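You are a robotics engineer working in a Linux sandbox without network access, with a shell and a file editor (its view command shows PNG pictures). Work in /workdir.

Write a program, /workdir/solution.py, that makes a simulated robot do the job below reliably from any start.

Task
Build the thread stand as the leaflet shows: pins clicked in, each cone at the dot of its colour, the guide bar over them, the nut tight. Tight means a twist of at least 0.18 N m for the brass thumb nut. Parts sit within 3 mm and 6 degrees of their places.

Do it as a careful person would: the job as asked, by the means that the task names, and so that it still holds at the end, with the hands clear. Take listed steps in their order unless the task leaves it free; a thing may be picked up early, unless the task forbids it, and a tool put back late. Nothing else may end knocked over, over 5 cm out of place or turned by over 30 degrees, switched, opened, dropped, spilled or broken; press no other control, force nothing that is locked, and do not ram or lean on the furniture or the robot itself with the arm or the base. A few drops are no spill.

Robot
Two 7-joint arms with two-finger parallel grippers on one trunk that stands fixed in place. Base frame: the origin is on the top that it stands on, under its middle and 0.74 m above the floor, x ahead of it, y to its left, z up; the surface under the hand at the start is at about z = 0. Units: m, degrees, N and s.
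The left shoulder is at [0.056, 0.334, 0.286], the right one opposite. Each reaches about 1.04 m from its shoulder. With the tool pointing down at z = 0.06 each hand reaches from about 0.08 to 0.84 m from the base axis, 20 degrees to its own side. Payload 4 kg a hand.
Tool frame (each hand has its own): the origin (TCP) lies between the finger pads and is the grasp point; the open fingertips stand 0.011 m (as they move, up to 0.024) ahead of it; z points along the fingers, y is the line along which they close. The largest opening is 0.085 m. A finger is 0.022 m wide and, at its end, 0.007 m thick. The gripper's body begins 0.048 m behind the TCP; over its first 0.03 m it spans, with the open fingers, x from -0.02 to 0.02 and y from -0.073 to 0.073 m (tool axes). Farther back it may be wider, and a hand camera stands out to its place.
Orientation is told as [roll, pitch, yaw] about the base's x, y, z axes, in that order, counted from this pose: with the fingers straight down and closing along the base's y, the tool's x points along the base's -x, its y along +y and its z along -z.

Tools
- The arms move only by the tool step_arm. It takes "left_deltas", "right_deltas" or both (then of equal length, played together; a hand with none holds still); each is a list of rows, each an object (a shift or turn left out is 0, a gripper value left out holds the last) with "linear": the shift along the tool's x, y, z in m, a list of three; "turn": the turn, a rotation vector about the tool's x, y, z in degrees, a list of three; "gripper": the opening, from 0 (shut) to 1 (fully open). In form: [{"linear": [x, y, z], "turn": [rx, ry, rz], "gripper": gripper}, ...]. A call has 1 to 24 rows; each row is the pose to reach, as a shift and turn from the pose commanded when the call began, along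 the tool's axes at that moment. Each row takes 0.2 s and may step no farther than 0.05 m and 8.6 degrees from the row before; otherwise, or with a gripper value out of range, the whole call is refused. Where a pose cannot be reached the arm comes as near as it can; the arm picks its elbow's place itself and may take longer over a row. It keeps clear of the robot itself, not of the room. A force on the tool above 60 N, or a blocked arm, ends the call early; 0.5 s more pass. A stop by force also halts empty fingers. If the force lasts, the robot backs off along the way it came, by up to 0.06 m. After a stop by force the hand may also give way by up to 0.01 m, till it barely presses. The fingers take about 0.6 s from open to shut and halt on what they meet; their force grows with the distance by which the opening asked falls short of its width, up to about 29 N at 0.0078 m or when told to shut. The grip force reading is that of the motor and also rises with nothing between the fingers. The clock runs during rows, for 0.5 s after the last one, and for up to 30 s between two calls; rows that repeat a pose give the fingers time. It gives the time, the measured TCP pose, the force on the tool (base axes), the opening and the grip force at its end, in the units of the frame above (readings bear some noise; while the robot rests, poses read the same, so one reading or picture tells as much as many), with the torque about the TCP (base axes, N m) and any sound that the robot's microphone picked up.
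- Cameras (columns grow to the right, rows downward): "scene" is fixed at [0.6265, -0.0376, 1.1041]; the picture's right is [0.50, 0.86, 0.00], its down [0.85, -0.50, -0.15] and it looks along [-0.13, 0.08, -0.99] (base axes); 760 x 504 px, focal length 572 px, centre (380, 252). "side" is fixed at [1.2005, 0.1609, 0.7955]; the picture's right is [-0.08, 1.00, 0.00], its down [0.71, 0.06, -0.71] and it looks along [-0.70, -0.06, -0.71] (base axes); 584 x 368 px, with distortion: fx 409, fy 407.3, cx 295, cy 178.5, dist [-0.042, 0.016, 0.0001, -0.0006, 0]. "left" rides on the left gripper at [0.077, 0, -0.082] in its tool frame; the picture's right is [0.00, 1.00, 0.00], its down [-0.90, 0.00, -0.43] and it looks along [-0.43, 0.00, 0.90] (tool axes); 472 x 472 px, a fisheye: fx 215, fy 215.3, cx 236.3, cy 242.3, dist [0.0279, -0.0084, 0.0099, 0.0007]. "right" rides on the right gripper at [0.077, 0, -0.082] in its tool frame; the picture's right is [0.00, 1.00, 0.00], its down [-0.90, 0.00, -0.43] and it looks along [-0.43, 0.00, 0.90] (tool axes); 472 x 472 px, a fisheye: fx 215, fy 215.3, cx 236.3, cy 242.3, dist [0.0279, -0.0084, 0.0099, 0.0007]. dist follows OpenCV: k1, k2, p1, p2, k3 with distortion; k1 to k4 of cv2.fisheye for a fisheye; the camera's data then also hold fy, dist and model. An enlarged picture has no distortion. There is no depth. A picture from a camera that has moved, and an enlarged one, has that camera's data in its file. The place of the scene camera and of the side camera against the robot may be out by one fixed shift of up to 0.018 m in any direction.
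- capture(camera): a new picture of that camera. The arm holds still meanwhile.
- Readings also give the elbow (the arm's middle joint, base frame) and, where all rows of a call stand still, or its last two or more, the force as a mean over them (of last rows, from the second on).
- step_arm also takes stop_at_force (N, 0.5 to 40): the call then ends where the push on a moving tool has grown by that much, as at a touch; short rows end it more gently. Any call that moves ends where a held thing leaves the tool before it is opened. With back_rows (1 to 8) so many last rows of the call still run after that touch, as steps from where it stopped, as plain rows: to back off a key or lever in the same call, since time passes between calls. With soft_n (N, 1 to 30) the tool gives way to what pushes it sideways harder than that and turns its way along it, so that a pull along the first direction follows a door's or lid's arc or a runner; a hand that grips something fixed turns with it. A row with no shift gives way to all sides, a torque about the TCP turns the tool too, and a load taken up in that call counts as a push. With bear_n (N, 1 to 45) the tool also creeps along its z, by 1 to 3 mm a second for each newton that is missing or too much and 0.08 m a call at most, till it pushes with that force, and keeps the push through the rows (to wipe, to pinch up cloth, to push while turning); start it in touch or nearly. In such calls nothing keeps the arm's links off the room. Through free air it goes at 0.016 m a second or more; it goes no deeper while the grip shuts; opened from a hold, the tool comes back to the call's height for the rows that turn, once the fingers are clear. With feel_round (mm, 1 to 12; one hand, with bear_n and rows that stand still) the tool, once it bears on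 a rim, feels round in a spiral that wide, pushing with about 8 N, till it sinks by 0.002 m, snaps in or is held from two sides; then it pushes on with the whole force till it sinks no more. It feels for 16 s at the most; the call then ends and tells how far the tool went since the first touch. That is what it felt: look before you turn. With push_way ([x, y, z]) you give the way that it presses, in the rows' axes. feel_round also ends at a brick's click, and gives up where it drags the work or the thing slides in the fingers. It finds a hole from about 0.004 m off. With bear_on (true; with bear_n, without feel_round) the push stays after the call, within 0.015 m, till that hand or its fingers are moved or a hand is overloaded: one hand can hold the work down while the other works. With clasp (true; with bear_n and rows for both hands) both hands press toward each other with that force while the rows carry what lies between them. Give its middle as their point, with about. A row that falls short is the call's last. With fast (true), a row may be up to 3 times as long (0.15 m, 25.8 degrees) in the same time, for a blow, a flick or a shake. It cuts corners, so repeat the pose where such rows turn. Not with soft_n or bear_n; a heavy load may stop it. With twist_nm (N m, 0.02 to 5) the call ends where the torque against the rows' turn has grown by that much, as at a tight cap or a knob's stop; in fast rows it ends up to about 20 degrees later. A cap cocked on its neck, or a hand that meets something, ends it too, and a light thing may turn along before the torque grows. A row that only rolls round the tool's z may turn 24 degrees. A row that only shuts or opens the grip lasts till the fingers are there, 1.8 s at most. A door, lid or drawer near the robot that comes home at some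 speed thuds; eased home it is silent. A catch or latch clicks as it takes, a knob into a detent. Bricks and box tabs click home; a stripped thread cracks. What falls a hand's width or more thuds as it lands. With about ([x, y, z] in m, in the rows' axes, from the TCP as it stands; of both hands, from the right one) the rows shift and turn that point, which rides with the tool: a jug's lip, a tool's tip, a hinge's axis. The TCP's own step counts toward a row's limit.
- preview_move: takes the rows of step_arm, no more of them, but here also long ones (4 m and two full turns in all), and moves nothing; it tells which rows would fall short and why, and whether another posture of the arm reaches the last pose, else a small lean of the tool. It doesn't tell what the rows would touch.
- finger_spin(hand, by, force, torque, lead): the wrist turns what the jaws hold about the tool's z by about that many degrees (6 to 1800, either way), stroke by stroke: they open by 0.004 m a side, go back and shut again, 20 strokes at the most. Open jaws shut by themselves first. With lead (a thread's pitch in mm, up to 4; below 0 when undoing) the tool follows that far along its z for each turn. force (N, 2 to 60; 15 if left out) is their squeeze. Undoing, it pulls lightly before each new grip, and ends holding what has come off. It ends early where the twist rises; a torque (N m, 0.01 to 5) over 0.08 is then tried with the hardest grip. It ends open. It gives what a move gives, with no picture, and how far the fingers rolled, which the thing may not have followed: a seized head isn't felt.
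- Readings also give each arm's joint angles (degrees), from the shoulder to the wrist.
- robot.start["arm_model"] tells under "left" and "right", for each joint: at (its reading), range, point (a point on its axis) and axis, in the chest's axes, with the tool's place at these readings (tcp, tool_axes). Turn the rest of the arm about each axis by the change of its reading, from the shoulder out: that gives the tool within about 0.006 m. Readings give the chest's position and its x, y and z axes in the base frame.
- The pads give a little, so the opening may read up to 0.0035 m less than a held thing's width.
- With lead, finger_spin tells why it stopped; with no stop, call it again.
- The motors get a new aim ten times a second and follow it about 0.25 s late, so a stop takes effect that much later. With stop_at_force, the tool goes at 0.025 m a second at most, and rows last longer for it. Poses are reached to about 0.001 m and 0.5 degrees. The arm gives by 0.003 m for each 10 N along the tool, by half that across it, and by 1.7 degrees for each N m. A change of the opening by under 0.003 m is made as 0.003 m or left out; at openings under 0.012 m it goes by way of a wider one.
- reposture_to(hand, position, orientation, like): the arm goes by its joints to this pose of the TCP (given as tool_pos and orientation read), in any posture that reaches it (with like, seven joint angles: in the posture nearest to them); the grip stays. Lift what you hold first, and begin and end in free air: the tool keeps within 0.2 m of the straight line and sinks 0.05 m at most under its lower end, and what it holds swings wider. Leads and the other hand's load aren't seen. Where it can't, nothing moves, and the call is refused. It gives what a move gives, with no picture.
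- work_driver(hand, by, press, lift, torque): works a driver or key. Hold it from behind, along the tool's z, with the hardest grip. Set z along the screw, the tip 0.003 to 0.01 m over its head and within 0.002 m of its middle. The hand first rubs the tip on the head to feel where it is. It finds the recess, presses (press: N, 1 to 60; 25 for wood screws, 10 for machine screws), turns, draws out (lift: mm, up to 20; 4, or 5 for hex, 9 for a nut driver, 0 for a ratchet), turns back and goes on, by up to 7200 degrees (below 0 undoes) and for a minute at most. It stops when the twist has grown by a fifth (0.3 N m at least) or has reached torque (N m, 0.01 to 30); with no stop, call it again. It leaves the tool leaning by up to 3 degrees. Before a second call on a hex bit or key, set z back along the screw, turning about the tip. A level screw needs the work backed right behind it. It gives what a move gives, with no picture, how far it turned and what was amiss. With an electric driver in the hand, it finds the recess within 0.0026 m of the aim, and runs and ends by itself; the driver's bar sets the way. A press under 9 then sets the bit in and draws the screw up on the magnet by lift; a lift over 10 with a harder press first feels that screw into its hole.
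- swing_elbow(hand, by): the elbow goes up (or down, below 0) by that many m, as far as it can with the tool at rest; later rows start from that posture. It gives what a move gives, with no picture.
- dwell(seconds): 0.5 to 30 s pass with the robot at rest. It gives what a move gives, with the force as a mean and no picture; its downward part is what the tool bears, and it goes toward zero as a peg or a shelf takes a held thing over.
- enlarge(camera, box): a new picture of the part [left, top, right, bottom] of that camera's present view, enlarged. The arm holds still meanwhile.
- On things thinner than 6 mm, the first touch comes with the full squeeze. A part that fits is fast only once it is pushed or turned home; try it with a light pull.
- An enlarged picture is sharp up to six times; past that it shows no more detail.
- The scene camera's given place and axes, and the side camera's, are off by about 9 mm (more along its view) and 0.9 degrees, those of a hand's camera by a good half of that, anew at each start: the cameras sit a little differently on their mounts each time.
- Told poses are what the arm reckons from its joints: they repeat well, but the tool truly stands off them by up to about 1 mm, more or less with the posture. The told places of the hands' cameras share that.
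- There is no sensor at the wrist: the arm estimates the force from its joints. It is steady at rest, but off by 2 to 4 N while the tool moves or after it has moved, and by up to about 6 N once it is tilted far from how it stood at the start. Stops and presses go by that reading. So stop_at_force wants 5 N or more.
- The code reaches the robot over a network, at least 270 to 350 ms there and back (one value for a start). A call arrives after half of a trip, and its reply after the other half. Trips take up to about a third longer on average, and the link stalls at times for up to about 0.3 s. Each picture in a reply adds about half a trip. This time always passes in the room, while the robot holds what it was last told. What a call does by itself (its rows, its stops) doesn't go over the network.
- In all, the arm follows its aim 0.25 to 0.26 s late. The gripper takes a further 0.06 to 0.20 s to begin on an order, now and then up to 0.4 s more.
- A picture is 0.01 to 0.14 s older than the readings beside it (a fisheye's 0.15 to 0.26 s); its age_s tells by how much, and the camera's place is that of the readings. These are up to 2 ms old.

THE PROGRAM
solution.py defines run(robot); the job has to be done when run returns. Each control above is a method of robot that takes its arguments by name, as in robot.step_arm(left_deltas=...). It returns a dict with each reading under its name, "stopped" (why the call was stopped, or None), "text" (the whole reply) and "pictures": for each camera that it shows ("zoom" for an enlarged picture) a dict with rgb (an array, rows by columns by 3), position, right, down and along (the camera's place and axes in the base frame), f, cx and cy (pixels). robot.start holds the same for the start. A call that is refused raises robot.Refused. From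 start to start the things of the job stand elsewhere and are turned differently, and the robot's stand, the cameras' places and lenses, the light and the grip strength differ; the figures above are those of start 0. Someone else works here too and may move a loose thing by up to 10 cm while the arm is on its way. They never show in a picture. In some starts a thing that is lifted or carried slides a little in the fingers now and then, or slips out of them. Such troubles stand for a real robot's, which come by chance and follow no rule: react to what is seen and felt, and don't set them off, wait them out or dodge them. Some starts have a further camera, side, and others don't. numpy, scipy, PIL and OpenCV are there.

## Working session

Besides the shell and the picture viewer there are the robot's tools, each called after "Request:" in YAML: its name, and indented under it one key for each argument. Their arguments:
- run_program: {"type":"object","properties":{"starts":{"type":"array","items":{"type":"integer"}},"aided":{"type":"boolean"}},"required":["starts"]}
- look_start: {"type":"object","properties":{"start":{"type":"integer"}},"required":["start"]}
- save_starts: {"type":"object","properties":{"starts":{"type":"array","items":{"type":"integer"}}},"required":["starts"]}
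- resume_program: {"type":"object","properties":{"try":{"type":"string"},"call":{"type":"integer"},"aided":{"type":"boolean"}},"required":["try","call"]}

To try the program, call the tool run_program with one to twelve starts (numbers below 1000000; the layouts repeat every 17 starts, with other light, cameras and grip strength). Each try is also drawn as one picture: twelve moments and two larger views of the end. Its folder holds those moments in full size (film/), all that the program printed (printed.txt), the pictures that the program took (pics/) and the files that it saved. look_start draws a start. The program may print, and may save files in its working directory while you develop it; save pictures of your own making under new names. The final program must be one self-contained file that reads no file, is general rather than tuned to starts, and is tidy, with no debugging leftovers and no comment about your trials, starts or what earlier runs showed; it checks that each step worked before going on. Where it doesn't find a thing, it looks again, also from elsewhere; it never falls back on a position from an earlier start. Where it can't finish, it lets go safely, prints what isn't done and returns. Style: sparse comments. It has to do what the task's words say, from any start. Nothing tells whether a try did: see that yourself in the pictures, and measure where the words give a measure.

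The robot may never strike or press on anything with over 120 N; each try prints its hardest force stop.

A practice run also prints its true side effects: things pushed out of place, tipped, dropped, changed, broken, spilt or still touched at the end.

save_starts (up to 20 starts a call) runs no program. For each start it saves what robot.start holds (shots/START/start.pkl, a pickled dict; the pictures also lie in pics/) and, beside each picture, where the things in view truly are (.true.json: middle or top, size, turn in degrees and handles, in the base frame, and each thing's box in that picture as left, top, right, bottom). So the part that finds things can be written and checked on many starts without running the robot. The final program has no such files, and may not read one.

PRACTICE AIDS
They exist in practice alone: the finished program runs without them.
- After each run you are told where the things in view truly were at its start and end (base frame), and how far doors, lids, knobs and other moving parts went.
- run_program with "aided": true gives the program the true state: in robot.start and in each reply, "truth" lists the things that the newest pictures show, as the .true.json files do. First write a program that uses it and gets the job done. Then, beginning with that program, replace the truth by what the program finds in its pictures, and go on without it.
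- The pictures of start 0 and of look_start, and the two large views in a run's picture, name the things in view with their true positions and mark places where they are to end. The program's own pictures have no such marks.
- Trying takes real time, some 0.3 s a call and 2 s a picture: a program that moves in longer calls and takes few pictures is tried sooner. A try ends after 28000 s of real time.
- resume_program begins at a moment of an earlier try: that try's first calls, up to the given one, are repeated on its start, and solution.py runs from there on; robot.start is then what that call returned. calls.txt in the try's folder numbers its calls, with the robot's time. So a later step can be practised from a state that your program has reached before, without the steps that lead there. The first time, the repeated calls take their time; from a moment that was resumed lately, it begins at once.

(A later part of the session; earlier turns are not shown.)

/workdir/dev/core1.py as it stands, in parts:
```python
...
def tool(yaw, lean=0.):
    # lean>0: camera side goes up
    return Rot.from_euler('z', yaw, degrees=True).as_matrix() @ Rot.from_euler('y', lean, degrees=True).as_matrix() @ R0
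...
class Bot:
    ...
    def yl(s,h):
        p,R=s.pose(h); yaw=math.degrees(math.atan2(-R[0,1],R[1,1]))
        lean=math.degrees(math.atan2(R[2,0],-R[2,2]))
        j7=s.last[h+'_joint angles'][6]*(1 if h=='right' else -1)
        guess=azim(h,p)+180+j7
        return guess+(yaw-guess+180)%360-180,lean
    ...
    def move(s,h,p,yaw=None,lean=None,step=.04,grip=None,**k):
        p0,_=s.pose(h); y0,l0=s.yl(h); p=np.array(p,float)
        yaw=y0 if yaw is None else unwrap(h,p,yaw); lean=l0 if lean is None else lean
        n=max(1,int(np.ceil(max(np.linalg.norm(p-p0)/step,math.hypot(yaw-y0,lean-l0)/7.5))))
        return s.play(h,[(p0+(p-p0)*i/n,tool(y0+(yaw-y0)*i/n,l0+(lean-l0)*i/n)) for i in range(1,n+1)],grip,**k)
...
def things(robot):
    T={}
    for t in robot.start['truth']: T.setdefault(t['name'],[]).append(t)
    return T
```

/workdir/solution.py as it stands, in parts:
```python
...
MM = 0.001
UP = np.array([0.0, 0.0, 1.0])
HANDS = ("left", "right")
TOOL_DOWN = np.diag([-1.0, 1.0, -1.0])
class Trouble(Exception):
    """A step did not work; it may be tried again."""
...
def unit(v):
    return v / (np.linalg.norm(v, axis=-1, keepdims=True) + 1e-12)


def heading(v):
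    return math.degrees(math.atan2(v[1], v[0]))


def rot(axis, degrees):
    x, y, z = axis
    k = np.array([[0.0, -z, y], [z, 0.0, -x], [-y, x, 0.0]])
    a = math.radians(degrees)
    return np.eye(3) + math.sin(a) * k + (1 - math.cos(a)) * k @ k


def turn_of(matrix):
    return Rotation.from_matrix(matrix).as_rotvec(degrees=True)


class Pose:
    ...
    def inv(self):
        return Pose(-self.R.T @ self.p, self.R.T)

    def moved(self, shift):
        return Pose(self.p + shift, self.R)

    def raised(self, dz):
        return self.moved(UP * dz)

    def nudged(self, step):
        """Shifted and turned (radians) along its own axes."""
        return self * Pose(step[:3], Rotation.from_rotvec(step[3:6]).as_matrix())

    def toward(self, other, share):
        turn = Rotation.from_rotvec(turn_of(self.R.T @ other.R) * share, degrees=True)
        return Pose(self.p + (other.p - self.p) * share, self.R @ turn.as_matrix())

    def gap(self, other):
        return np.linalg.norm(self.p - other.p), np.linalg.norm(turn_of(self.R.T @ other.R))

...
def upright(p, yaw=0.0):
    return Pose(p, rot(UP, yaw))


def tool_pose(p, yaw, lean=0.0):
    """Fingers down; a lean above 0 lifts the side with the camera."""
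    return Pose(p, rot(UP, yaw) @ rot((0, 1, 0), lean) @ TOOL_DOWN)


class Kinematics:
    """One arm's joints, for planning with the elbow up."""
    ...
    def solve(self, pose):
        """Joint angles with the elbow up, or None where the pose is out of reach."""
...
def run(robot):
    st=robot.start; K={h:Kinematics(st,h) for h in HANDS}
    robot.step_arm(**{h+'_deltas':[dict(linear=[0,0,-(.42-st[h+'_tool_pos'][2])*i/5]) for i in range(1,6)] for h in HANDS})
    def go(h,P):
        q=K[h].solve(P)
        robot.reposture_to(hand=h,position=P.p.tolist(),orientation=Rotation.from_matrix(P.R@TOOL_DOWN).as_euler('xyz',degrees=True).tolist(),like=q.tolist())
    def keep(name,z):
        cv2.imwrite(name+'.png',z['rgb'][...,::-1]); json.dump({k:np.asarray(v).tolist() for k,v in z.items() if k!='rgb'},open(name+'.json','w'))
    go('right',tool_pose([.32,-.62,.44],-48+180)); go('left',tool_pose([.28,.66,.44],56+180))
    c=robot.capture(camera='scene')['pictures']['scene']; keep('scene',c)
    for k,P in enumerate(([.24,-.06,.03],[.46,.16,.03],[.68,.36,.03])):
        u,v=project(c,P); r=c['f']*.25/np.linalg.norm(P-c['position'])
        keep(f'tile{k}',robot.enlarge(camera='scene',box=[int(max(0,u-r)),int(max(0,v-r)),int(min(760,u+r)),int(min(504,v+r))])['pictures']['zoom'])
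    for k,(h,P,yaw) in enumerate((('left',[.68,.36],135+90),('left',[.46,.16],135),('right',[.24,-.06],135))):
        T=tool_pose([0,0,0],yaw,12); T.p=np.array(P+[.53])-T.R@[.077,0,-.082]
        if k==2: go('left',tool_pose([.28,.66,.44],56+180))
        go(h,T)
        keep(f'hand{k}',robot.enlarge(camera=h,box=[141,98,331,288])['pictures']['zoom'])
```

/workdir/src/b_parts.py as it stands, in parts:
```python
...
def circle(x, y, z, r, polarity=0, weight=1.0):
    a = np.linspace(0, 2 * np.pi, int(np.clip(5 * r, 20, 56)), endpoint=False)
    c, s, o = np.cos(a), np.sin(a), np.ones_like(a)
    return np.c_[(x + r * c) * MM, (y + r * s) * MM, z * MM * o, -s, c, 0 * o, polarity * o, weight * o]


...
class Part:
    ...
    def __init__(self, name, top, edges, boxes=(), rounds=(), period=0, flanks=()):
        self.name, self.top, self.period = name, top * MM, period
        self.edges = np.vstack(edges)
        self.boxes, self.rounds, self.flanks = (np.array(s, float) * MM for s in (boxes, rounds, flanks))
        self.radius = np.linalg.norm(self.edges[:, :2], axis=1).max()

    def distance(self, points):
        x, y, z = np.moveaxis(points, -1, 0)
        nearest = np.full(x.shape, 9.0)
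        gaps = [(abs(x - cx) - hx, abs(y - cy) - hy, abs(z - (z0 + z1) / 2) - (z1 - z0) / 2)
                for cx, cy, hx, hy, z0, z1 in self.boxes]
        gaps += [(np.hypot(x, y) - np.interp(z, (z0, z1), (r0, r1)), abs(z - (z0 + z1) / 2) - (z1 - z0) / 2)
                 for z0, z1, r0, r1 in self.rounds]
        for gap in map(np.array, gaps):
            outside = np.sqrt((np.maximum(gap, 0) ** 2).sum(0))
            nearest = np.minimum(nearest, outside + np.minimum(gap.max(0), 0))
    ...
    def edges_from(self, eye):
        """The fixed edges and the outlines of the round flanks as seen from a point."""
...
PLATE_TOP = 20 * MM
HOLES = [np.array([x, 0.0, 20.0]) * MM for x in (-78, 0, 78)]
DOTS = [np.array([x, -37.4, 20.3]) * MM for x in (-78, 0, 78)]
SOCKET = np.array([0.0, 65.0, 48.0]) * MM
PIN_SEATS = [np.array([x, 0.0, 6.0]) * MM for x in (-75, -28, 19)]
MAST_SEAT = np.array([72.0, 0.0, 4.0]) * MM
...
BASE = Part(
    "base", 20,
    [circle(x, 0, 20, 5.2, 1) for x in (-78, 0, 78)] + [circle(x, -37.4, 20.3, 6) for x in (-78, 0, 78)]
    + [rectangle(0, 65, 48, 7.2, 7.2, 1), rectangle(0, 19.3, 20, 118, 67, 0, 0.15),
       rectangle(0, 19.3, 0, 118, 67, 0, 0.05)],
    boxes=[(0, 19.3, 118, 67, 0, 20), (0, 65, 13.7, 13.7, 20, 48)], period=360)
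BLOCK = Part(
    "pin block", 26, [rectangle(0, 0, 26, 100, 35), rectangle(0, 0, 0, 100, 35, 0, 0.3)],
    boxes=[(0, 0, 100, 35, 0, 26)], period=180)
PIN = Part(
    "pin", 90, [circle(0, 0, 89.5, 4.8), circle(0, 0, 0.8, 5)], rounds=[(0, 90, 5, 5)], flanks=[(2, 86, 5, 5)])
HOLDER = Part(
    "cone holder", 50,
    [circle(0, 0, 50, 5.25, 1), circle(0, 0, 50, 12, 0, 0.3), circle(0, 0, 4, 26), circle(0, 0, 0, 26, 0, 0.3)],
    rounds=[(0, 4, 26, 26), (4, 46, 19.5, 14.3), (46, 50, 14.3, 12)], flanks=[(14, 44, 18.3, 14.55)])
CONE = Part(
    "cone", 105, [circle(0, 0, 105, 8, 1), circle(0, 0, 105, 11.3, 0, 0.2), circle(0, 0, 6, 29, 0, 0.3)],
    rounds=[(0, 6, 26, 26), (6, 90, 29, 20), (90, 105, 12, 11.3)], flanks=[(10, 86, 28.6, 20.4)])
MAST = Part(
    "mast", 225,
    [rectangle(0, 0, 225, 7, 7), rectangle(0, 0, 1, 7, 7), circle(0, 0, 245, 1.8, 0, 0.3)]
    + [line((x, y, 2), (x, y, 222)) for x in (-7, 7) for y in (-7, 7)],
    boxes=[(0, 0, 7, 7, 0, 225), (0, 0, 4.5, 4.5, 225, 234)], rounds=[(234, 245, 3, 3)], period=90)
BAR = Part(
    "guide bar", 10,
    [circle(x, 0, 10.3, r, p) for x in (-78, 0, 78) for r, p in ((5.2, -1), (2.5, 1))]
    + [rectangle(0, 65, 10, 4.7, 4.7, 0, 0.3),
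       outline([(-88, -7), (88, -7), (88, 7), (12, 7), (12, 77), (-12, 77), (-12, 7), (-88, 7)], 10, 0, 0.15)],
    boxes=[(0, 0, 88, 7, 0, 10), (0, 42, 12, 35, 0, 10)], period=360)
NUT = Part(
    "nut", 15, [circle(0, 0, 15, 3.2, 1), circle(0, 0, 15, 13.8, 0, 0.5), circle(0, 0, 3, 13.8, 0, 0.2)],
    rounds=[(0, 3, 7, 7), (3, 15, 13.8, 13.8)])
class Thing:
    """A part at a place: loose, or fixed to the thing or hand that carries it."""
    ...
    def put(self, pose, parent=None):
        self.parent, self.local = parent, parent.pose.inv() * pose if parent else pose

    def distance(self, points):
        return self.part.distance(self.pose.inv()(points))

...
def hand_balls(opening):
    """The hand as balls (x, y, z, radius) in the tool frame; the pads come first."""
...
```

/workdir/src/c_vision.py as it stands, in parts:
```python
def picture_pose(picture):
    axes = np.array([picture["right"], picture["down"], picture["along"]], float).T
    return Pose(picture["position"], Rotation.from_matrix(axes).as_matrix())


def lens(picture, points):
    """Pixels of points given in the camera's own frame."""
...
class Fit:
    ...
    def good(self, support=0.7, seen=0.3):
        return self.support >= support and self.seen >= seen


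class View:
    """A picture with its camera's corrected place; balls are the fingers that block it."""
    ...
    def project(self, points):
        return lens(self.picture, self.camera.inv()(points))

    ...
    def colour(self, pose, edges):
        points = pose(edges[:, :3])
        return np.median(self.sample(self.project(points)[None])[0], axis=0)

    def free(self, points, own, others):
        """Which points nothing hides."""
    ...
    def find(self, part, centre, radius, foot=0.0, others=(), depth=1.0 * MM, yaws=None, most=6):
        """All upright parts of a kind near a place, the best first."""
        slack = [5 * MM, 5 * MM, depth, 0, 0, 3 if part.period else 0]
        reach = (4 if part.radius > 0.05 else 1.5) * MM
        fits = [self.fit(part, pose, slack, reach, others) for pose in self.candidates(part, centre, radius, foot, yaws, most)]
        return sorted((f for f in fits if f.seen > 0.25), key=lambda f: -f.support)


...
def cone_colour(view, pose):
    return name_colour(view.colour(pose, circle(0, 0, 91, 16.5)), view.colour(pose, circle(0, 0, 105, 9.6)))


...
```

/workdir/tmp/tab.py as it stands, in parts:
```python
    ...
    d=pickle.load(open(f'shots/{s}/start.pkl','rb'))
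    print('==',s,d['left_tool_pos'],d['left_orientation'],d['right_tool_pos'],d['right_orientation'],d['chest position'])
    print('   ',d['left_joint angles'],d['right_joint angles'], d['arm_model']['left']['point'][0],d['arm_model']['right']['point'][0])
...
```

```bash
cd /workdir; cat >> src/c_vision.py <<'E'


def looks_right(view, part, pose):
    """Tells a part from a chance match of edges by its shades."""
    def shade(*shape):
        return view.colour(pose, shape[0](*shape[1:]))

    if part is BASE:
        return shade(circle, 0, 0, 20, 2).sum() < 0.8 * shade(circle, 0, 0, 20, 9).sum()
    if part is BLOCK:
        inside, around = shade(rectangle, 0, 0, 26, 90, 25), shade(rectangle, 0, 0, 0, 125, 60)
        return inside[0] > 1.15 * inside[2] and inside[0] > 1.08 * inside[1] and 0.2 < inside[1] / around[1] < 0.85
    if part is BAR:
        return all(shade(circle, x, 0, 10, 3.8).sum() > 1.2 * shade(rectangle, 0, 35, 10, 6, 15).sum() for x in (-78, 0, 78))
    if part is NUT:
        face = shade(circle, 0, 0, 15, 9)
        return shade(circle, 0, 0, 15, 1.2).sum() < 0.7 * face.sum() and face[0] >= face[2]
    if part is HOLDER:
        return shade(circle, 0, 0, 50, 2.5).sum() < 0.7 * shade(circle, 0, 0, 50, 8.5).sum()
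    return True
E
cat > src/d_arm.py <<'E'


FULL_OPEN = 0.085
TRUNK_RADIUS = 0.06


def split(pose):
    """Yaw and lean of a tool pose."""
    return heading(pose.R[:, 1]) - 90, math.degrees(math.atan2(pose.R[2, 0], -pose.R[2, 2]))


class Arm:
    def __init__(self, cell, hand):
        self.cell, self.hand = cell, hand
        self.kin = Kinematics(cell.reply, hand)
        self.lens = cell.reply["pictures"][hand]
        self.mounts = [self.pose.inv() * picture_pose(self.lens)]
        self.correction = np.zeros(6)
        self.calibrated = False
        self.held = None

    def reading(self, name):
        return np.array(self.cell.reply[f"{self.hand}_{name}"], float)

    @property
    def pose(self):
        turn = Rotation.from_euler("xyz", self.reading("orientation"), degrees=True)
        return Pose(self.reading("tool_pos"), turn.as_matrix() @ TOOL_DOWN)

    @property
    def opening(self):
        return float(np.clip(self.reading("opening"), 0, FULL_OPEN))

    @property
    def mount(self):
        turns = Rotation.from_matrix([m.R for m in self.mounts])
        return Pose(np.median([m.p for m in self.mounts], axis=0), turns.mean().as_matrix())

    def bearing(self, point):
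        return heading(np.array(point[:2]) - self.kin.shoulder[:2])

    def balls(self, pose=None, opening=None):
        balls = hand_balls(self.opening if opening is None else opening)
        balls[:, :3] = (pose or self.pose)(balls[:, :3])
        return balls

    def clearance(self, poses, opening=None, skip=(), load=True):
        """For each pose, the least distance of the hand and its load from anything else."""
        balls = hand_balls(self.opening if opening is None else opening)
        if self.held and load:
            carried = self.held.part.balls.copy()
            carried[:, :3] = self.held.local(carried[:, :3])
            balls = np.vstack([balls, carried])
        points = np.array([pose(balls[:, :3]) for pose in poses])
        gaps = np.minimum(points[..., 2], np.hypot(points[..., 0], points[..., 1]) - TRUNK_RADIUS)
        low, high = points.min((0, 1)) - 0.1, points.max((0, 1)) + 0.1
        for thing in self.cell.things:
            at, size = thing.pose.p, max(thing.part.radius, thing.part.top)
            if thing is not self.held and thing not in skip and (at > low - size).all() and (at < high + size).all():
                gaps = np.minimum(gaps, thing.distance(points))
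        for other in self.cell.arms:
            if other is not self and np.linalg.norm(points[:, 0] - other.pose.p, axis=1).min() < 0.45:
                for *centre, radius in other.balls():
                    gaps = np.minimum(gaps, np.linalg.norm(points - centre, axis=-1) - radius)
        return (gaps - balls[:, 3]).min(1)

    def margin(self, pose):
        return self.kin.margin(self.kin.solve(pose))

    def play(self, poses, opening=None, **options):
        """Runs through the poses, a row each; True unless the robot stopped it."""
        for first in range(0, len(poses), 24):
            origin = self.pose.inv()
            rows = [{"linear": (origin * pose).p.tolist(), "turn": turn_of((origin * pose).R).tolist()}
                    for pose in poses[first:first + 24]]
            if opening is not None:
                rows[0]["gripper"] = float(np.clip(opening / FULL_OPEN, 0, 1))
            if self.cell.call("step_arm", **{f"{self.hand}_deltas": rows}, **options)["stopped"]:
                return False
        return True

    def slide(self, goal, step=0.02, rest=0, **options):
        """A straight move."""
        start = self.pose
        shift, turn = start.gap(goal)
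        count = max(1, math.ceil(shift / step), math.ceil(turn / 7))
        return self.play([start.toward(goal, min(1, k / count)) for k in range(1, count + rest + 1)], **options)

    def settle(self, goal, tolerance=0.2 * MM):
        for _ in range(4):
            self.slide(goal, rest=1)
            shift, turn = self.pose.gap(goal)
            if shift < tolerance and turn < 0.15:
                break

    def grip(self, opening):
        self.play([self.pose] * 2, opening)

    def route(self, goal, height, pull):
        """Up, across and down; pull draws the high part toward the shoulder."""
        start = self.pose
        (yaw0, lean0), (yaw1, lean1) = split(start), split(goal)
        yaw0 += 360 * math.floor((self.bearing(start.p) - yaw0) / 360 + 1)
        yaw1 += 360 * math.floor((self.bearing(goal.p) - yaw1) / 360 + 1)
        corners = [np.r_[start.p, yaw0, lean0], np.r_[goal.p, yaw1, lean1]]
        if height:
            above = [np.r_[c[:2], max(c[2], height), c[3:]] for c in corners]
            for corner in above:
                outward = corner[:2] - self.kin.shoulder[:2]
                corner[:2] -= unit(outward) * pull * np.sign(np.linalg.norm(outward) - 0.45)
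            corners[1:1] = above
        corners = np.array(corners)
        legs = np.diff(corners, axis=0)
        rows = np.maximum(np.linalg.norm(legs[:, :3], axis=1) / (0.03 if self.held else 0.042),
                          np.hypot(legs[:, 3], legs[:, 4]) / 7.5)
        marks = np.r_[0, np.cumsum(rows + 1e-6)]
        ramp = np.r_[0.3, 0.65, np.ones(max(0, math.ceil(marks[-1] - 1.9))), 0.65, 0.3]
        at = np.cumsum(ramp) / ramp.sum() * marks[-1]
        path = np.array([np.interp(at, marks, column) for column in corners.T]).T
        return [tool_pose(row[:3], row[3], row[4]) for row in path[:-1]] + [goal]

    def travel(self, goal, opening=None):
        """Goes through free air by the lowest clear route."""
        wide = max(self.opening, opening or 0)
        ends = self.clearance([self.pose, goal], wide)
        low = min(self.pose.p[2], goal.p[2])
        best = None
        for pull, height in itertools.product((0, 0.05, 0.1), [0, *np.arange(low + 0.03, 0.56, 0.03)]):
            path = self.route(goal, height, pull)
            joints = [self.kin.solve(pose) for pose in path]
            if min(map(self.kin.margin, joints)) < min(2, self.margin(self.pose) - 1):
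                continue
            way = np.array([[np.linalg.norm(pose.p - end.p) for end in (self.pose, goal)] for pose in path])
            wanted = np.minimum(self.cell.berth, (ends - 2 * MM + 0.12 * np.maximum(way - 0.03, 0)).min(1))
            lack = (wanted - self.clearance(path, wide)).max()
            if best is None or lack < best[0]:
                best = lack, path
            if lack <= 0:
                break
        if best is None or best[0] > 0.6 * self.cell.berth:
            raise Trouble(f"the {self.hand} arm has no clear route")
        arrived = self.play(best[1] + [goal], opening)
        if not arrived or self.pose.gap(goal)[0] > 0.01 or self.pose.gap(goal)[1] > 3:
            raise Trouble(f"the {self.hand} arm did not get there")

    def raise_elbow(self):
        """Returns the elbow to the top, which the plans assume."""
        if abs(self.reading("joint angles")[2]) > 10:
            self.cell.call("swing_elbow", hand=self.hand, by=0.3)

    def reposture(self, goal):
        orientation = Rotation.from_matrix(goal.R @ TOOL_DOWN).as_euler("xyz", degrees=True)
        self.cell.call("reposture_to", hand=self.hand, position=goal.p.tolist(), orientation=orientation.tolist(),
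                       like=self.kin.solve(goal).tolist())

    @property
    def park_pose(self):
        bearing = 55 * np.sign(self.kin.shoulder[1])
        return tool_pose([*(self.kin.shoulder + rot(UP, bearing) @ [0.4, 0, 0])[:2], 0.44], bearing + 180)

    def park(self):
        if self.pose.gap(self.park_pose)[0] > 0.02:
            self.travel(tool_pose([*self.pose.p[:2], max(self.pose.p[2], 0.36)], *split(self.pose)))
            self.reposture(self.park_pose)

    def look(self, points, border=0.012):
        """An enlarged picture of these points from the hand's camera."""
        inside = (self.pose * self.mount).nudged(self.correction).inv()(np.atleast_2d(points))
        pad = self.lens["f"] * border / np.linalg.norm(inside, axis=1).min()
        picture = self.cell.enlarge(self.hand, self.lens, lens(self.lens, inside), pad)
        seen = self.pose.inv() * picture_pose(picture)
        if len(self.mounts) < 30:
            self.mounts.append(seen)
        view = View(picture, self.correction, self.balls())
        view.tool = view.told * self.mount.inv()
        return view

    def aim(self, point, distance, yaw, lean):
        """The tool pose from which the camera looks straight at a point."""
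        pose = tool_pose(point, yaw, lean)
        return pose.moved(-pose.R @ self.mount([0, 0, distance]))
E
python3 - <<'E'
s=open('/workdir/src/b_parts.py').read()
s=s.replace('''        self.radius = np.linalg.norm(self.edges[:, :2], axis=1).max()
''','''        self.radius = np.linalg.norm(self.edges[:, :2], axis=1).max()
        balls = []
        for z0, z1, r0, r1 in self.rounds:
            for t, a in itertools.product(np.linspace(0, 1, 2 + int((z1 - z0) / 0.02)), np.arange(8) * np.pi / 4):
                r = r0 + (r1 - r0) * t
                balls.append((r * math.cos(a), r * math.sin(a), z0 + (z1 - z0) * t, 0))
        for x, y, hx, hy, z0, z1 in self.boxes:
            spans = ((x - hx, x + hx), (y - hy, y + hy), (z0, z1), (0, 0))
            balls += itertools.product(*({*np.linspace(a, b, 2 + int((b - a) / 0.02))} for a, b in spans))
        self.balls = np.array(balls)
''')
open('/workdir/src/b_parts.py','w').write(s)
E
cat > src/e_cell.py <<'E'


KIT = {BASE: 1, BAR: 1, CONE: 4, HOLDER: 3, BLOCK: 1, NUT: 1}
REST_TOP = 14 * MM
BASE_MARKS = np.array([*HOLES, *DOTS, SOCKET])


class Cell:
    """The robot and what is known of the table."""

    def __init__(self, robot):
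        self.robot, self.reply = robot, robot.start
        self.scene = robot.start["pictures"]["scene"]
        self.scene_shift = np.zeros(3)
        self.things = []
        self.berth = 0.06
        self.heard = ""
        self.arms = [Arm(self, hand) for hand in HANDS]

    def call(self, name, **arguments):
        try:
            reply = getattr(self.robot, name)(**arguments)
        except self.robot.Refused as refusal:
            raise Trouble(f"{name} was refused: {refusal}") from None
        if "left_tool_pos" in reply:
            self.reply = reply
            self.heard += reply["text"]
        return reply

    def enlarge(self, camera, picture, pixels, pad):
        size = np.array(np.shape(picture["rgb"])[1::-1])
        low, high = pixels.min(0) - pad, pixels.max(0) + pad
        half = np.minimum(size * max(((high - low) / size).max(), 1 / 6), size) / 2
        middle = np.clip((low + high) / 2, half, size - half)
        box = np.r_[middle - half, middle + half].round().astype(int).tolist()
        return self.call("enlarge", camera=camera, box=box)["pictures"]["zoom"]

    def all(self, part):
        return [thing for thing in self.things if thing.part is part]

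    @property
    def base(self):
        return self.all(BASE)[0]

    def others(self, thing):
        return [other for other in self.things if other is not thing]

    def scene_view(self, centre, radius):
        camera = picture_pose(self.scene).moved(self.scene_shift)
        inside = camera.inv()([centre])
        picture = self.enlarge("scene", self.scene, lens(self.scene, inside), self.scene["f"] * radius / inside[0, 2])
        return View(picture, np.r_[camera.R.T @ self.scene_shift, 0, 0, 0])

    def spot(self, view, part, centre, radius, known, depth=1.0 * MM, foot=None):
        """Parts of a kind in a view, other than the known things."""
        if foot is None:
            foot = REST_TOP if part is BAR else 0.0
        found = []
        for fit in view.find(part, centre, radius, foot, known, depth, most=8):
            middle = fit.pose(part.balls[:, :3].mean(0))
            taken = any(thing.distance(middle) < 0.012 for thing in known + found)
            if fit.good(0.72, 0.45) and not taken and looks_right(view, part, fit.pose):
                found.append(Thing(part, upright([*fit.pose.p[:2], foot], fit.pose.yaw)))
                found[-1].colour = cone_colour(view, fit.pose) if part is CONE else None
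        return found

    def survey(self):
        """Finds the kit in the scene camera's view."""
        seen = []
        for x, y in ((0.45, 0.12), (0.25, -0.1), (0.68, 0.34), (0.25, 0.25), (0.6, -0.1), (0.55, 0.5), (0.8, 0.1)):
            missing = [part for part, count in KIT.items() if len(self.all(part)) < count]
            if not missing:
                break
            view = self.scene_view([x, y, 0.03], 0.24)
            for part in missing:
                depth = 0.01 if part.radius > 0.05 else 3 * MM
                self.things += self.spot(view, part, (x, y), 0.36, self.things, depth)[:KIT[part] - len(self.all(part))]

    def calibrate(self, arm):
        """Finds how the hand's camera truly sits, from views of the base."""
        base = self.base
        centre = base.pose([0, 0.014, PLATE_TOP])
        outward = centre[:2] - arm.kin.shoulder[:2]
        spot = arm.kin.shoulder[:2] + unit(outward) * np.clip(np.linalg.norm(outward), 0.36, 0.58)
        bearing = arm.bearing(spot)
        poses = [tool_pose([*spot, 0.29], bearing + turn) for turn in (180, 290)]
        poses += [tool_pose([*spot, 0.185], bearing + turn) for turn in (300, 180, 60)]
        poses += [tool_pose([*spot, 0.29], bearing + 70)]
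        poses += [arm.aim(centre + rot(UP, bearing) @ [along, 0, 0], 0.33, bearing + turn, 22)
                  for along, turn in ((-0.06, 110), (0.07, 150))]
        sights = []
        for pose in poses:
            if arm.margin(pose) < 4 or arm.clearance([pose], FULL_OPEN)[0] < 0.02:
                continue
            arm.travel(pose, FULL_OPEN)
            view = arm.look(base.pose(BASE_MARKS), 0.02 if sights else 0.045)
            yaws = base.pose.yaw + np.arange(-5, 6, 2.5)
            fits = view.find(BASE, base.pose.p, 0.045, 0, self.others(base), 8 * MM, yaws, most=2)
            if fits and fits[0].good():
                fit = view.fit(BASE, fits[0].pose, [0.01] * 3 + [2] * 3, 1.5 * MM, self.others(base))
                sights.append((view, view.project(fit.pose(BASE_MARKS))))
                base.put(upright([*fit.pose.p[:2], 0], fit.pose.yaw))
        if len(sights) < 5:
            raise Trouble("too few views of the base")

        def misses(x):
            marks = upright(x[6:9], math.degrees(x[9]))(BASE_MARKS)
            slips = x[10:].reshape(-1, 6)
            rows = [(lens(view.picture, view.told.nudged(x[:6] + slip).inv()(marks)) - pixels).ravel() / 0.1
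                    for (view, pixels), slip in zip(sights, slips)]
            return np.concatenate([*rows, (slips / ([0.2 * MM] * 3 + [0.0005] * 3)).ravel(), x[:6] / 0.01, [x[8] / MM]])

        guess = np.r_[arm.correction, base.pose.p, math.radians(base.pose.yaw), np.zeros(6 * len(sights))]
        x = least_squares(misses, guess, x_scale=1e-3).x
        self.note("calibrated", arm.hand, x[:3] / MM, np.degrees(x[3:6]), x[6:9] / MM, math.degrees(x[9]), len(sights), x[10:].reshape(-1, 6) / MM)
        if abs(x[10:].reshape(-1, 6)[:, :3]).max() > 1.2 * MM:
            raise Trouble("the views of the base disagree")
        arm.correction, arm.calibrated = x[:6], True
        base.put(upright(x[6:9], math.degrees(x[9])))

    def note(self, *what):
        pass
E
cat > dev/debug.py <<'E'


# ---- development only ----
import json, time, traceback
np.set_printoptions(precision=2, suppress=True, linewidth=200)
LOG = open('log.txt', 'w', buffering=1)
CALLS = [0]
def note(self, *what):
    print(CALLS[0], f"{self.reply['time_s']:.0f}s", *[round(w, 3) if isinstance(w, float) else w for w in what], file=LOG)
Cell.note = note
_call = Cell.call
def call(self, name, **k):
    CALLS[0] += 1
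    r = _call(self, name, **k)
    if 'left_tool_pos' in r:
        h = k.get('hand') or ('left' if 'left_deltas' in k else 'right')
        ex = [l for l in r['text'].split('\n') if not l.startswith(('time_s', 'left_', 'right_', 'chest')) and 'joints allow' not in l]
        print('  c', CALLS[0], name[:9], h[0], len(k.get(h + '_deltas', [])), {a: b for a, b in k.items() if 'deltas' not in a and a not in ('hand', 'like', 'position', 'orientation')} or '',
              r[h + '_tool_pos'], r[h + '_orientation'], 'F', r[h + '_contact_force'], 'T', r[h + '_ft_torque'], 'o', r[h + '_opening'], r[h + '_finger_force'],
              'j3', r[h + '_joint angles'][2], 'j7', r[h + '_joint angles'][6], ex or '', file=LOG)
    return r
Cell.call = call
def show(view, things, name, others=()):
    im = np.ascontiguousarray(view.picture['rgb'][..., ::-1]).copy()
    for part, pose in things:
        e = part.edges_from(pose.inv()(view.camera.p)); P = pose(e[:, :3]); fr = view.free(P, Thing(part, pose), others)
        for u in view.project(P[fr]): cv2.circle(im, (int((u[0] - .5) * 16), int((u[1] - .5) * 16)), 9, (0, 255, 0), -1, cv2.LINE_AA, 4)
    cv2.imwrite(f'v{CALLS[0]:03d}_{name}.png', im)
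E
cat > dev/x1.py <<'E'
def run(robot):
    c=Cell(robot); L,R=c.arms
    c.call('step_arm',**{a.hand+'_deltas':[dict(linear=(a.pose.R.T@UP*(.42-a.pose.p[2])*i/5).tolist()) for i in range(1,6)] for a in c.arms})
    for a in c.arms: a.reposture(a.park_pose)
    c.survey()
    for t in c.things: c.note(t,t.pose.p/MM,t.pose.yaw)
    blk=c.all(BLOCK)[0]
    if blk.pose.R[0,0]<0: blk.put(blk.pose*upright([0,0,0],180))
    pins=[Thing(PIN,Pose(p),blk) for p in PIN_SEATS]; mast=Thing(MAST,Pose(MAST_SEAT),blk); c.things+=pins+[mast]
    p0=c.base.pose.p.copy()
    c.calibrate(R); d=c.base.pose.p-p0; d[2]=0
    for t in c.things:
        if t.parent is None and t is not c.base: t.put(t.pose.moved(d))
    c.berth=.03
    R.raise_elbow()
    for i,pin in enumerate(pins):
        yaw=blk.pose.yaw-45; lean=-12 if i==2 else 0
        G=tool_pose(pin.pose([0,0,.078]),yaw,lean)
        R.travel(G.raised(.07),.03)
        v=R.look([blk.pose([x,y,.026]) for x in(-.1,.1) for y in(-.035,.035)],.02)
        f=v.find(BLOCK,blk.pose.p,.03,0,c.others(blk),yaws=blk.pose.yaw+np.arange(-5,6,2.5))
        if f: c.note('block',f[0].pose.p/MM,f[0].pose.yaw,f[0].support,f[0].seen); blk.put(f[0].pose); show(v,[(BLOCK,blk.pose)]+[(PIN,p.pose) for p in pins],'blk')
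        v=R.look([pin.pose([0,0,z]) for z in(.02,.09)],.01)
        f=v.fit(PIN,pin.pose,[.003,.003,.0005,1,1,0],3*MM,c.others(pin)); c.note('pin',(f.pose.p-pin.pose.p)/MM,f.pose.tilt,f.support,f.seen,f.spread/MM); show(v,[(PIN,f.pose)],'pin')
        pin.put(f.pose,blk)
        G=tool_pose(pin.pose([0,0,.078]),yaw,lean)
        R.slide(G.raised(.01)); R.settle(G); R.grip(0); pin.put(pin.pose,R); R.held=pin
        R.slide(R.pose.raised(.05),.01)
        H=c.base.pose(HOLES[i]); goal=Pose(H,pin.pose.R)*pin.local.inv()
        R.travel(goal.raised(.03).moved(goal.R[:,1]*.018))
        v=R.look([*c.base.pose(BASE_MARKS)]); f=v.fit(BASE,c.base.pose,[.003,.003,.002,0,0,1],2*MM,c.others(c.base)); c.note('base',(f.pose.p-c.base.pose.p)/MM,f.pose.yaw,f.support,f.seen,f.spread/MM); c.base.put(f.pose)
        show(v,[(BASE,f.pose)],'base',c.others(c.base))
        v=R.look([pin.pose([0,0,0]),pin.pose([0,0,.06])],.008); f=v.fit(PIN,v.tool*pin.local,[.002,.001,.002,1,2,0],2*MM); show(v,[(PIN,f.pose)],'held')
        new=v.tool.inv()*f.pose; c.note('held',pin.local.p/MM,new.p/MM,turn_of(new.R),f.support,f.seen,f.spread/MM)
        pin.local=new
        goal=R.pose.moved(c.base.pose(HOLES[i])-pin.pose.p+R.pose.R[:,1]*[0,.0008,.002][i])
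        R.settle(goal.raised(.004))
        v=R.look([pin.pose([0,0,0])],.015); show(v,[],'over')
        R.slide(goal.raised(-.018),.002,stop_at_force=8); c.note('depth',(pin.pose.p-H)/MM)
        R.play([R.pose]*3,bear_n=15,feel_round=3,push_way=(R.pose.R.T@-UP).tolist()); c.note('depth',(pin.pose.p-H)/MM)
        R.play([R.pose]*8,bear_n=30,push_way=(R.pose.R.T@-UP).tolist()); c.note('depth',(pin.pose.p-H)/MM)
        v=R.look([pin.pose([0,0,z]) for z in(.0,.09)],.01); show(v,[(PIN,pin.pose)],'in')
        R.grip(.03); pin.put(pin.pose,c.base); R.held=None
        R.slide(R.pose.raised(.06))
        v=R.look([pin.pose([0,0,z]) for z in(.0,.09)],.01); f=v.fit(PIN,pin.pose,[.001,.001,.005,1,1,0],4*MM,c.others(pin)); show(v,[(PIN,f.pose)],'after');c.note('after',(f.pose.p-H)/MM,f.pose.tilt,f.support)
        R.raise_elbow()
E
cat > dev/mk.sh <<'E'
#!/bin/bash
cd /workdir; cat src/[a-z]_*.py > solution.py; for f in "$@"; do cat dev/$f.py >> solution.py; done; python3 -m py_compile solution.py
E
chmod +x dev/mk.sh; dev/mk.sh debug x1
```

```text
(no output)
```

Request:
run_program:
  starts: [0]

```text
start 0: the program crashed; ended at 64 s after 22 calls; force stops 0; side effects: none; picture: runs/008_start0/film.png
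truly, at the start (base frame, m): thread stand base middle [0.371, 0.191, 0.024], turned 160.0 degrees; cone holder middle [0.467, -0.033, 0.025], turned -41.0 degrees; red thread cone middle [0.694, 0.425, 0.053], turned 64.0 degrees; cone holder middle [0.687, 0.234, 0.025], turned 174.0 degrees; yellow thread cone middle [0.424, 0.378, 0.053], turned 50.0 degrees; cone holder middle [0.791, 0.291, 0.025], turned 64.0 degrees; blue thread cone middle [0.536, 0.278, 0.053], turned 39.0 degrees; square mast middle [0.363, -0.12, 0.127], turned 40.0 degrees; thread guide bar middle [0.224, -0.007, 0.019], turned 55.0 degrees; spool pin middle [0.25, -0.215, 0.051], turned 40.0 degrees; spool pin middle [0.286, -0.185, 0.051], turned 40.0 degrees; spool pin middle [0.322, -0.154, 0.051], turned 40.0 degrees; brass thumb nut middle [0.414, -0.073, 0.008], turned -39.0 degrees; pin block middle [0.308, -0.167, 0.013], turned 40.0 degrees; wooden rest middle [0.23, -0.012, 0.007], turned 55.0 degrees; black thread cone middle [0.612, 0.35, 0.053], turned 45.0 degrees
truly, at the end (base frame, m): thread stand base middle [0.371, 0.191, 0.024], turned 160.0 degrees; cone holder middle [0.467, -0.033, 0.025], turned -41.0 degrees; red thread cone middle [0.694, 0.425, 0.053], turned 64.0 degrees; cone holder middle [0.687, 0.234, 0.025], turned 174.0 degrees; yellow thread cone middle [0.424, 0.378, 0.053], turned 50.0 degrees; cone holder middle [0.791, 0.291, 0.025], turned 64.0 degrees; blue thread cone middle [0.536, 0.278, 0.053], turned 39.0 degrees; square mast middle [0.363, -0.12, 0.127], turned 40.0 degrees; thread guide bar middle [0.224, -0.007, 0.019], turned 55.0 degrees; spool pin middle [0.25, -0.215, 0.051], turned 40.0 degrees; spool pin middle [0.286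, -0.185, 0.051], turned 40.0 degrees; spool pin middle [0.322, -0.154, 0.051], turned 40.0 degrees; brass thumb nut middle [0.414, -0.073, 0.008], turned -39.0 degrees; black thread cone middle [0.612, 0.35, 0.053], turned 45.0 degrees; thread stand leaflet middle [0.345, 0.538, 0.133], turned 42.0 degrees; wooden rest middle [0.23, -0.012, 0.007], turned 55.0 degrees
Traceback (most recent call last):
  File "solution.py", line 846, in run
    c.calibrate(R); d=c.base.pose.p-p0; d[2]=0
    ~~~~~~~~~~~^^^
  File "solution.py", line 789, in calibrate
    raise Trouble("too few views of the base")
<run_path>.Trouble: too few views of the base
```

```bash
cd /workdir && ls . src dev runs runs/008_start0 runs/008_start0/pics && cat runs/008_start0/log.txt | cut -c1-260 | head -80
```

```text
.:
__pycache__
dev
pics
runs
shots
solution.py
src
start0
tmp

dev:
core0.py
core1.py
debug.py
mk.sh
mont.py
off.py
vis0.py
x1.py

runs:
002_start1
003_start1
004_start0
006_start0
007_start14
007_start16
007_start2
007_start23
008_start0

runs/008_start0:
calls.txt
film
film.png
log.txt
pics
printed.txt
solution.py

runs/008_start0/pics:
000_left.json
000_left.png
000_right.json
000_right.png
000_scene.json
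000_scene.png
000_side.json
000_side.png
006_zoom.json
006_zoom.png
007_zoom.json
007_zoom.png
009_zoom.json
009_zoom.png
012_zoom.json
012_zoom.png
015_zoom.json
015_zoom.png
017_zoom.json
017_zoom.png
020_zoom.json
020_zoom.png
023_zoom.json
023_zoom.png
025_zoom.json
025_zoom.png
028_zoom.json
028_zoom.png
030_zoom.json
030_zoom.png

src:
a_geom.py
b_parts.py
c_vision.py
d_arm.py
e_cell.py
  c 1 step_arm l 5  [0.4469, 0.3085, 0.4201] [-0.1, -0.1, 0.0] F [-0.1, 0.1, -0.5] T [-0.1, -0.1, -0.13] o 0.0851 0.0 j3 -79.0 j7 151.8 
  c 2 reposture l 0  [0.2896, 0.6576, 0.4398] [-0.2, -0.1, -124.9] F [1.0, 0.9, -0.6] T [-0.15, 0.12, 0.03] o 0.0851 0.0 j3 -2.7 j7 -0.7 
  c 3 reposture r 0  [0.2893, -0.658, 0.4396] [0.0, 0.0, 125.2] F [1.2, 0.6, -1.0] T [-0.12, 0.14, 0.16] o 0.0851 0.2 j3 2.6 j7 1.0 
6 18s base [380.88 211.22   0.  ] 159.826
6 18s guide bar [253.34 -23.21  14.  ] 54.513
6 18s blue cone [539.48 278.23   0.  ] 0.0
6 18s black cone [616.   348.82   0.  ] 0.0
6 18s yellow cone [429.09 378.96   0.  ] 0.0
6 18s cone holder [688.95 233.01   0.  ] 0.0
6 18s cone holder [467.55 -30.53   0.  ] 0.0
6 18s nut [415.08 -70.29   0.  ] 0.0
6 18s pin block [ 306.94 -162.72    0.  ] 39.565
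6 18s red cone [698.73 422.42   0.  ] 0.0
6 18s cone holder [793.15 289.     0.  ] 0.0
  c 7 step_arm r 24  [0.3599, 0.1676, 0.2894] [-0.1, 0.0, -121.3] F [0.1, -1.5, 0.1] T [0.15, 0.02, 0.13] o 0.0851 0.1 j3 -48.4 j7 -17.9 
  c 9 step_arm r 18  [0.3584, 0.1679, 0.2909] [0.1, 0.0, -10.8] F [-0.2, -0.1, -0.3] T [-0.02, 0.07, 0.19] o 0.0851 0.1 j3 -69.4 j7 85.0 
  c 11 step_arm r 6  [0.3582, 0.1671, 0.1855] [-0.2, -0.1, -0.9] F [0.1, -0.2, 0.3] T [0.03, 0.06, 0.15] o 0.0851 0.0 j3 -69.5 j7 88.2 
  c 13 step_arm r 20  [0.3581, 0.1674, 0.1843] [-0.1, 0.0, -120.9] F [-0.7, -0.1, -0.1] T [-0.01, -0.15, 0.1] o 0.0851 0.0 j3 -46.9 j7 -22.0 
  c 15 step_arm r 20  [0.3578, 0.1679, 0.1855] [0.0, 0.1, 119.2] F [-0.7, -0.4, -0.7] T [-0.04, -0.05, 0.15] o 0.0851 0.0 j3 -18.4 j7 -128.7 
  c 17 step_arm r 6  [0.3579, 0.167, 0.2897] [-0.2, -0.1, 129.0] F [0.5, -1.4, -1.9] T [0.17, 0.19, 0.26] o 0.0851 0.1 j3 -22.1 j7 -118.1 
  c 19 step_arm r 10  [0.3244, 0.1502, 0.2452] [0.1, 21.9, 169.2] F [1.7, -0.7, -0.4] T [0.03, 0.16, 0.14] o 0.0851 0.0 j3 -23.8 j7 -101.5 
  c 21 step_arm r 9  [0.3936, 0.2475, 0.2459] [0.2, 22.0, -150.9] F [-0.5, -2.9, 0.0] T [0.35, -0.11, 0.24] o 0.0851 0.1 j3 -32.7 j7 -57.3 
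```

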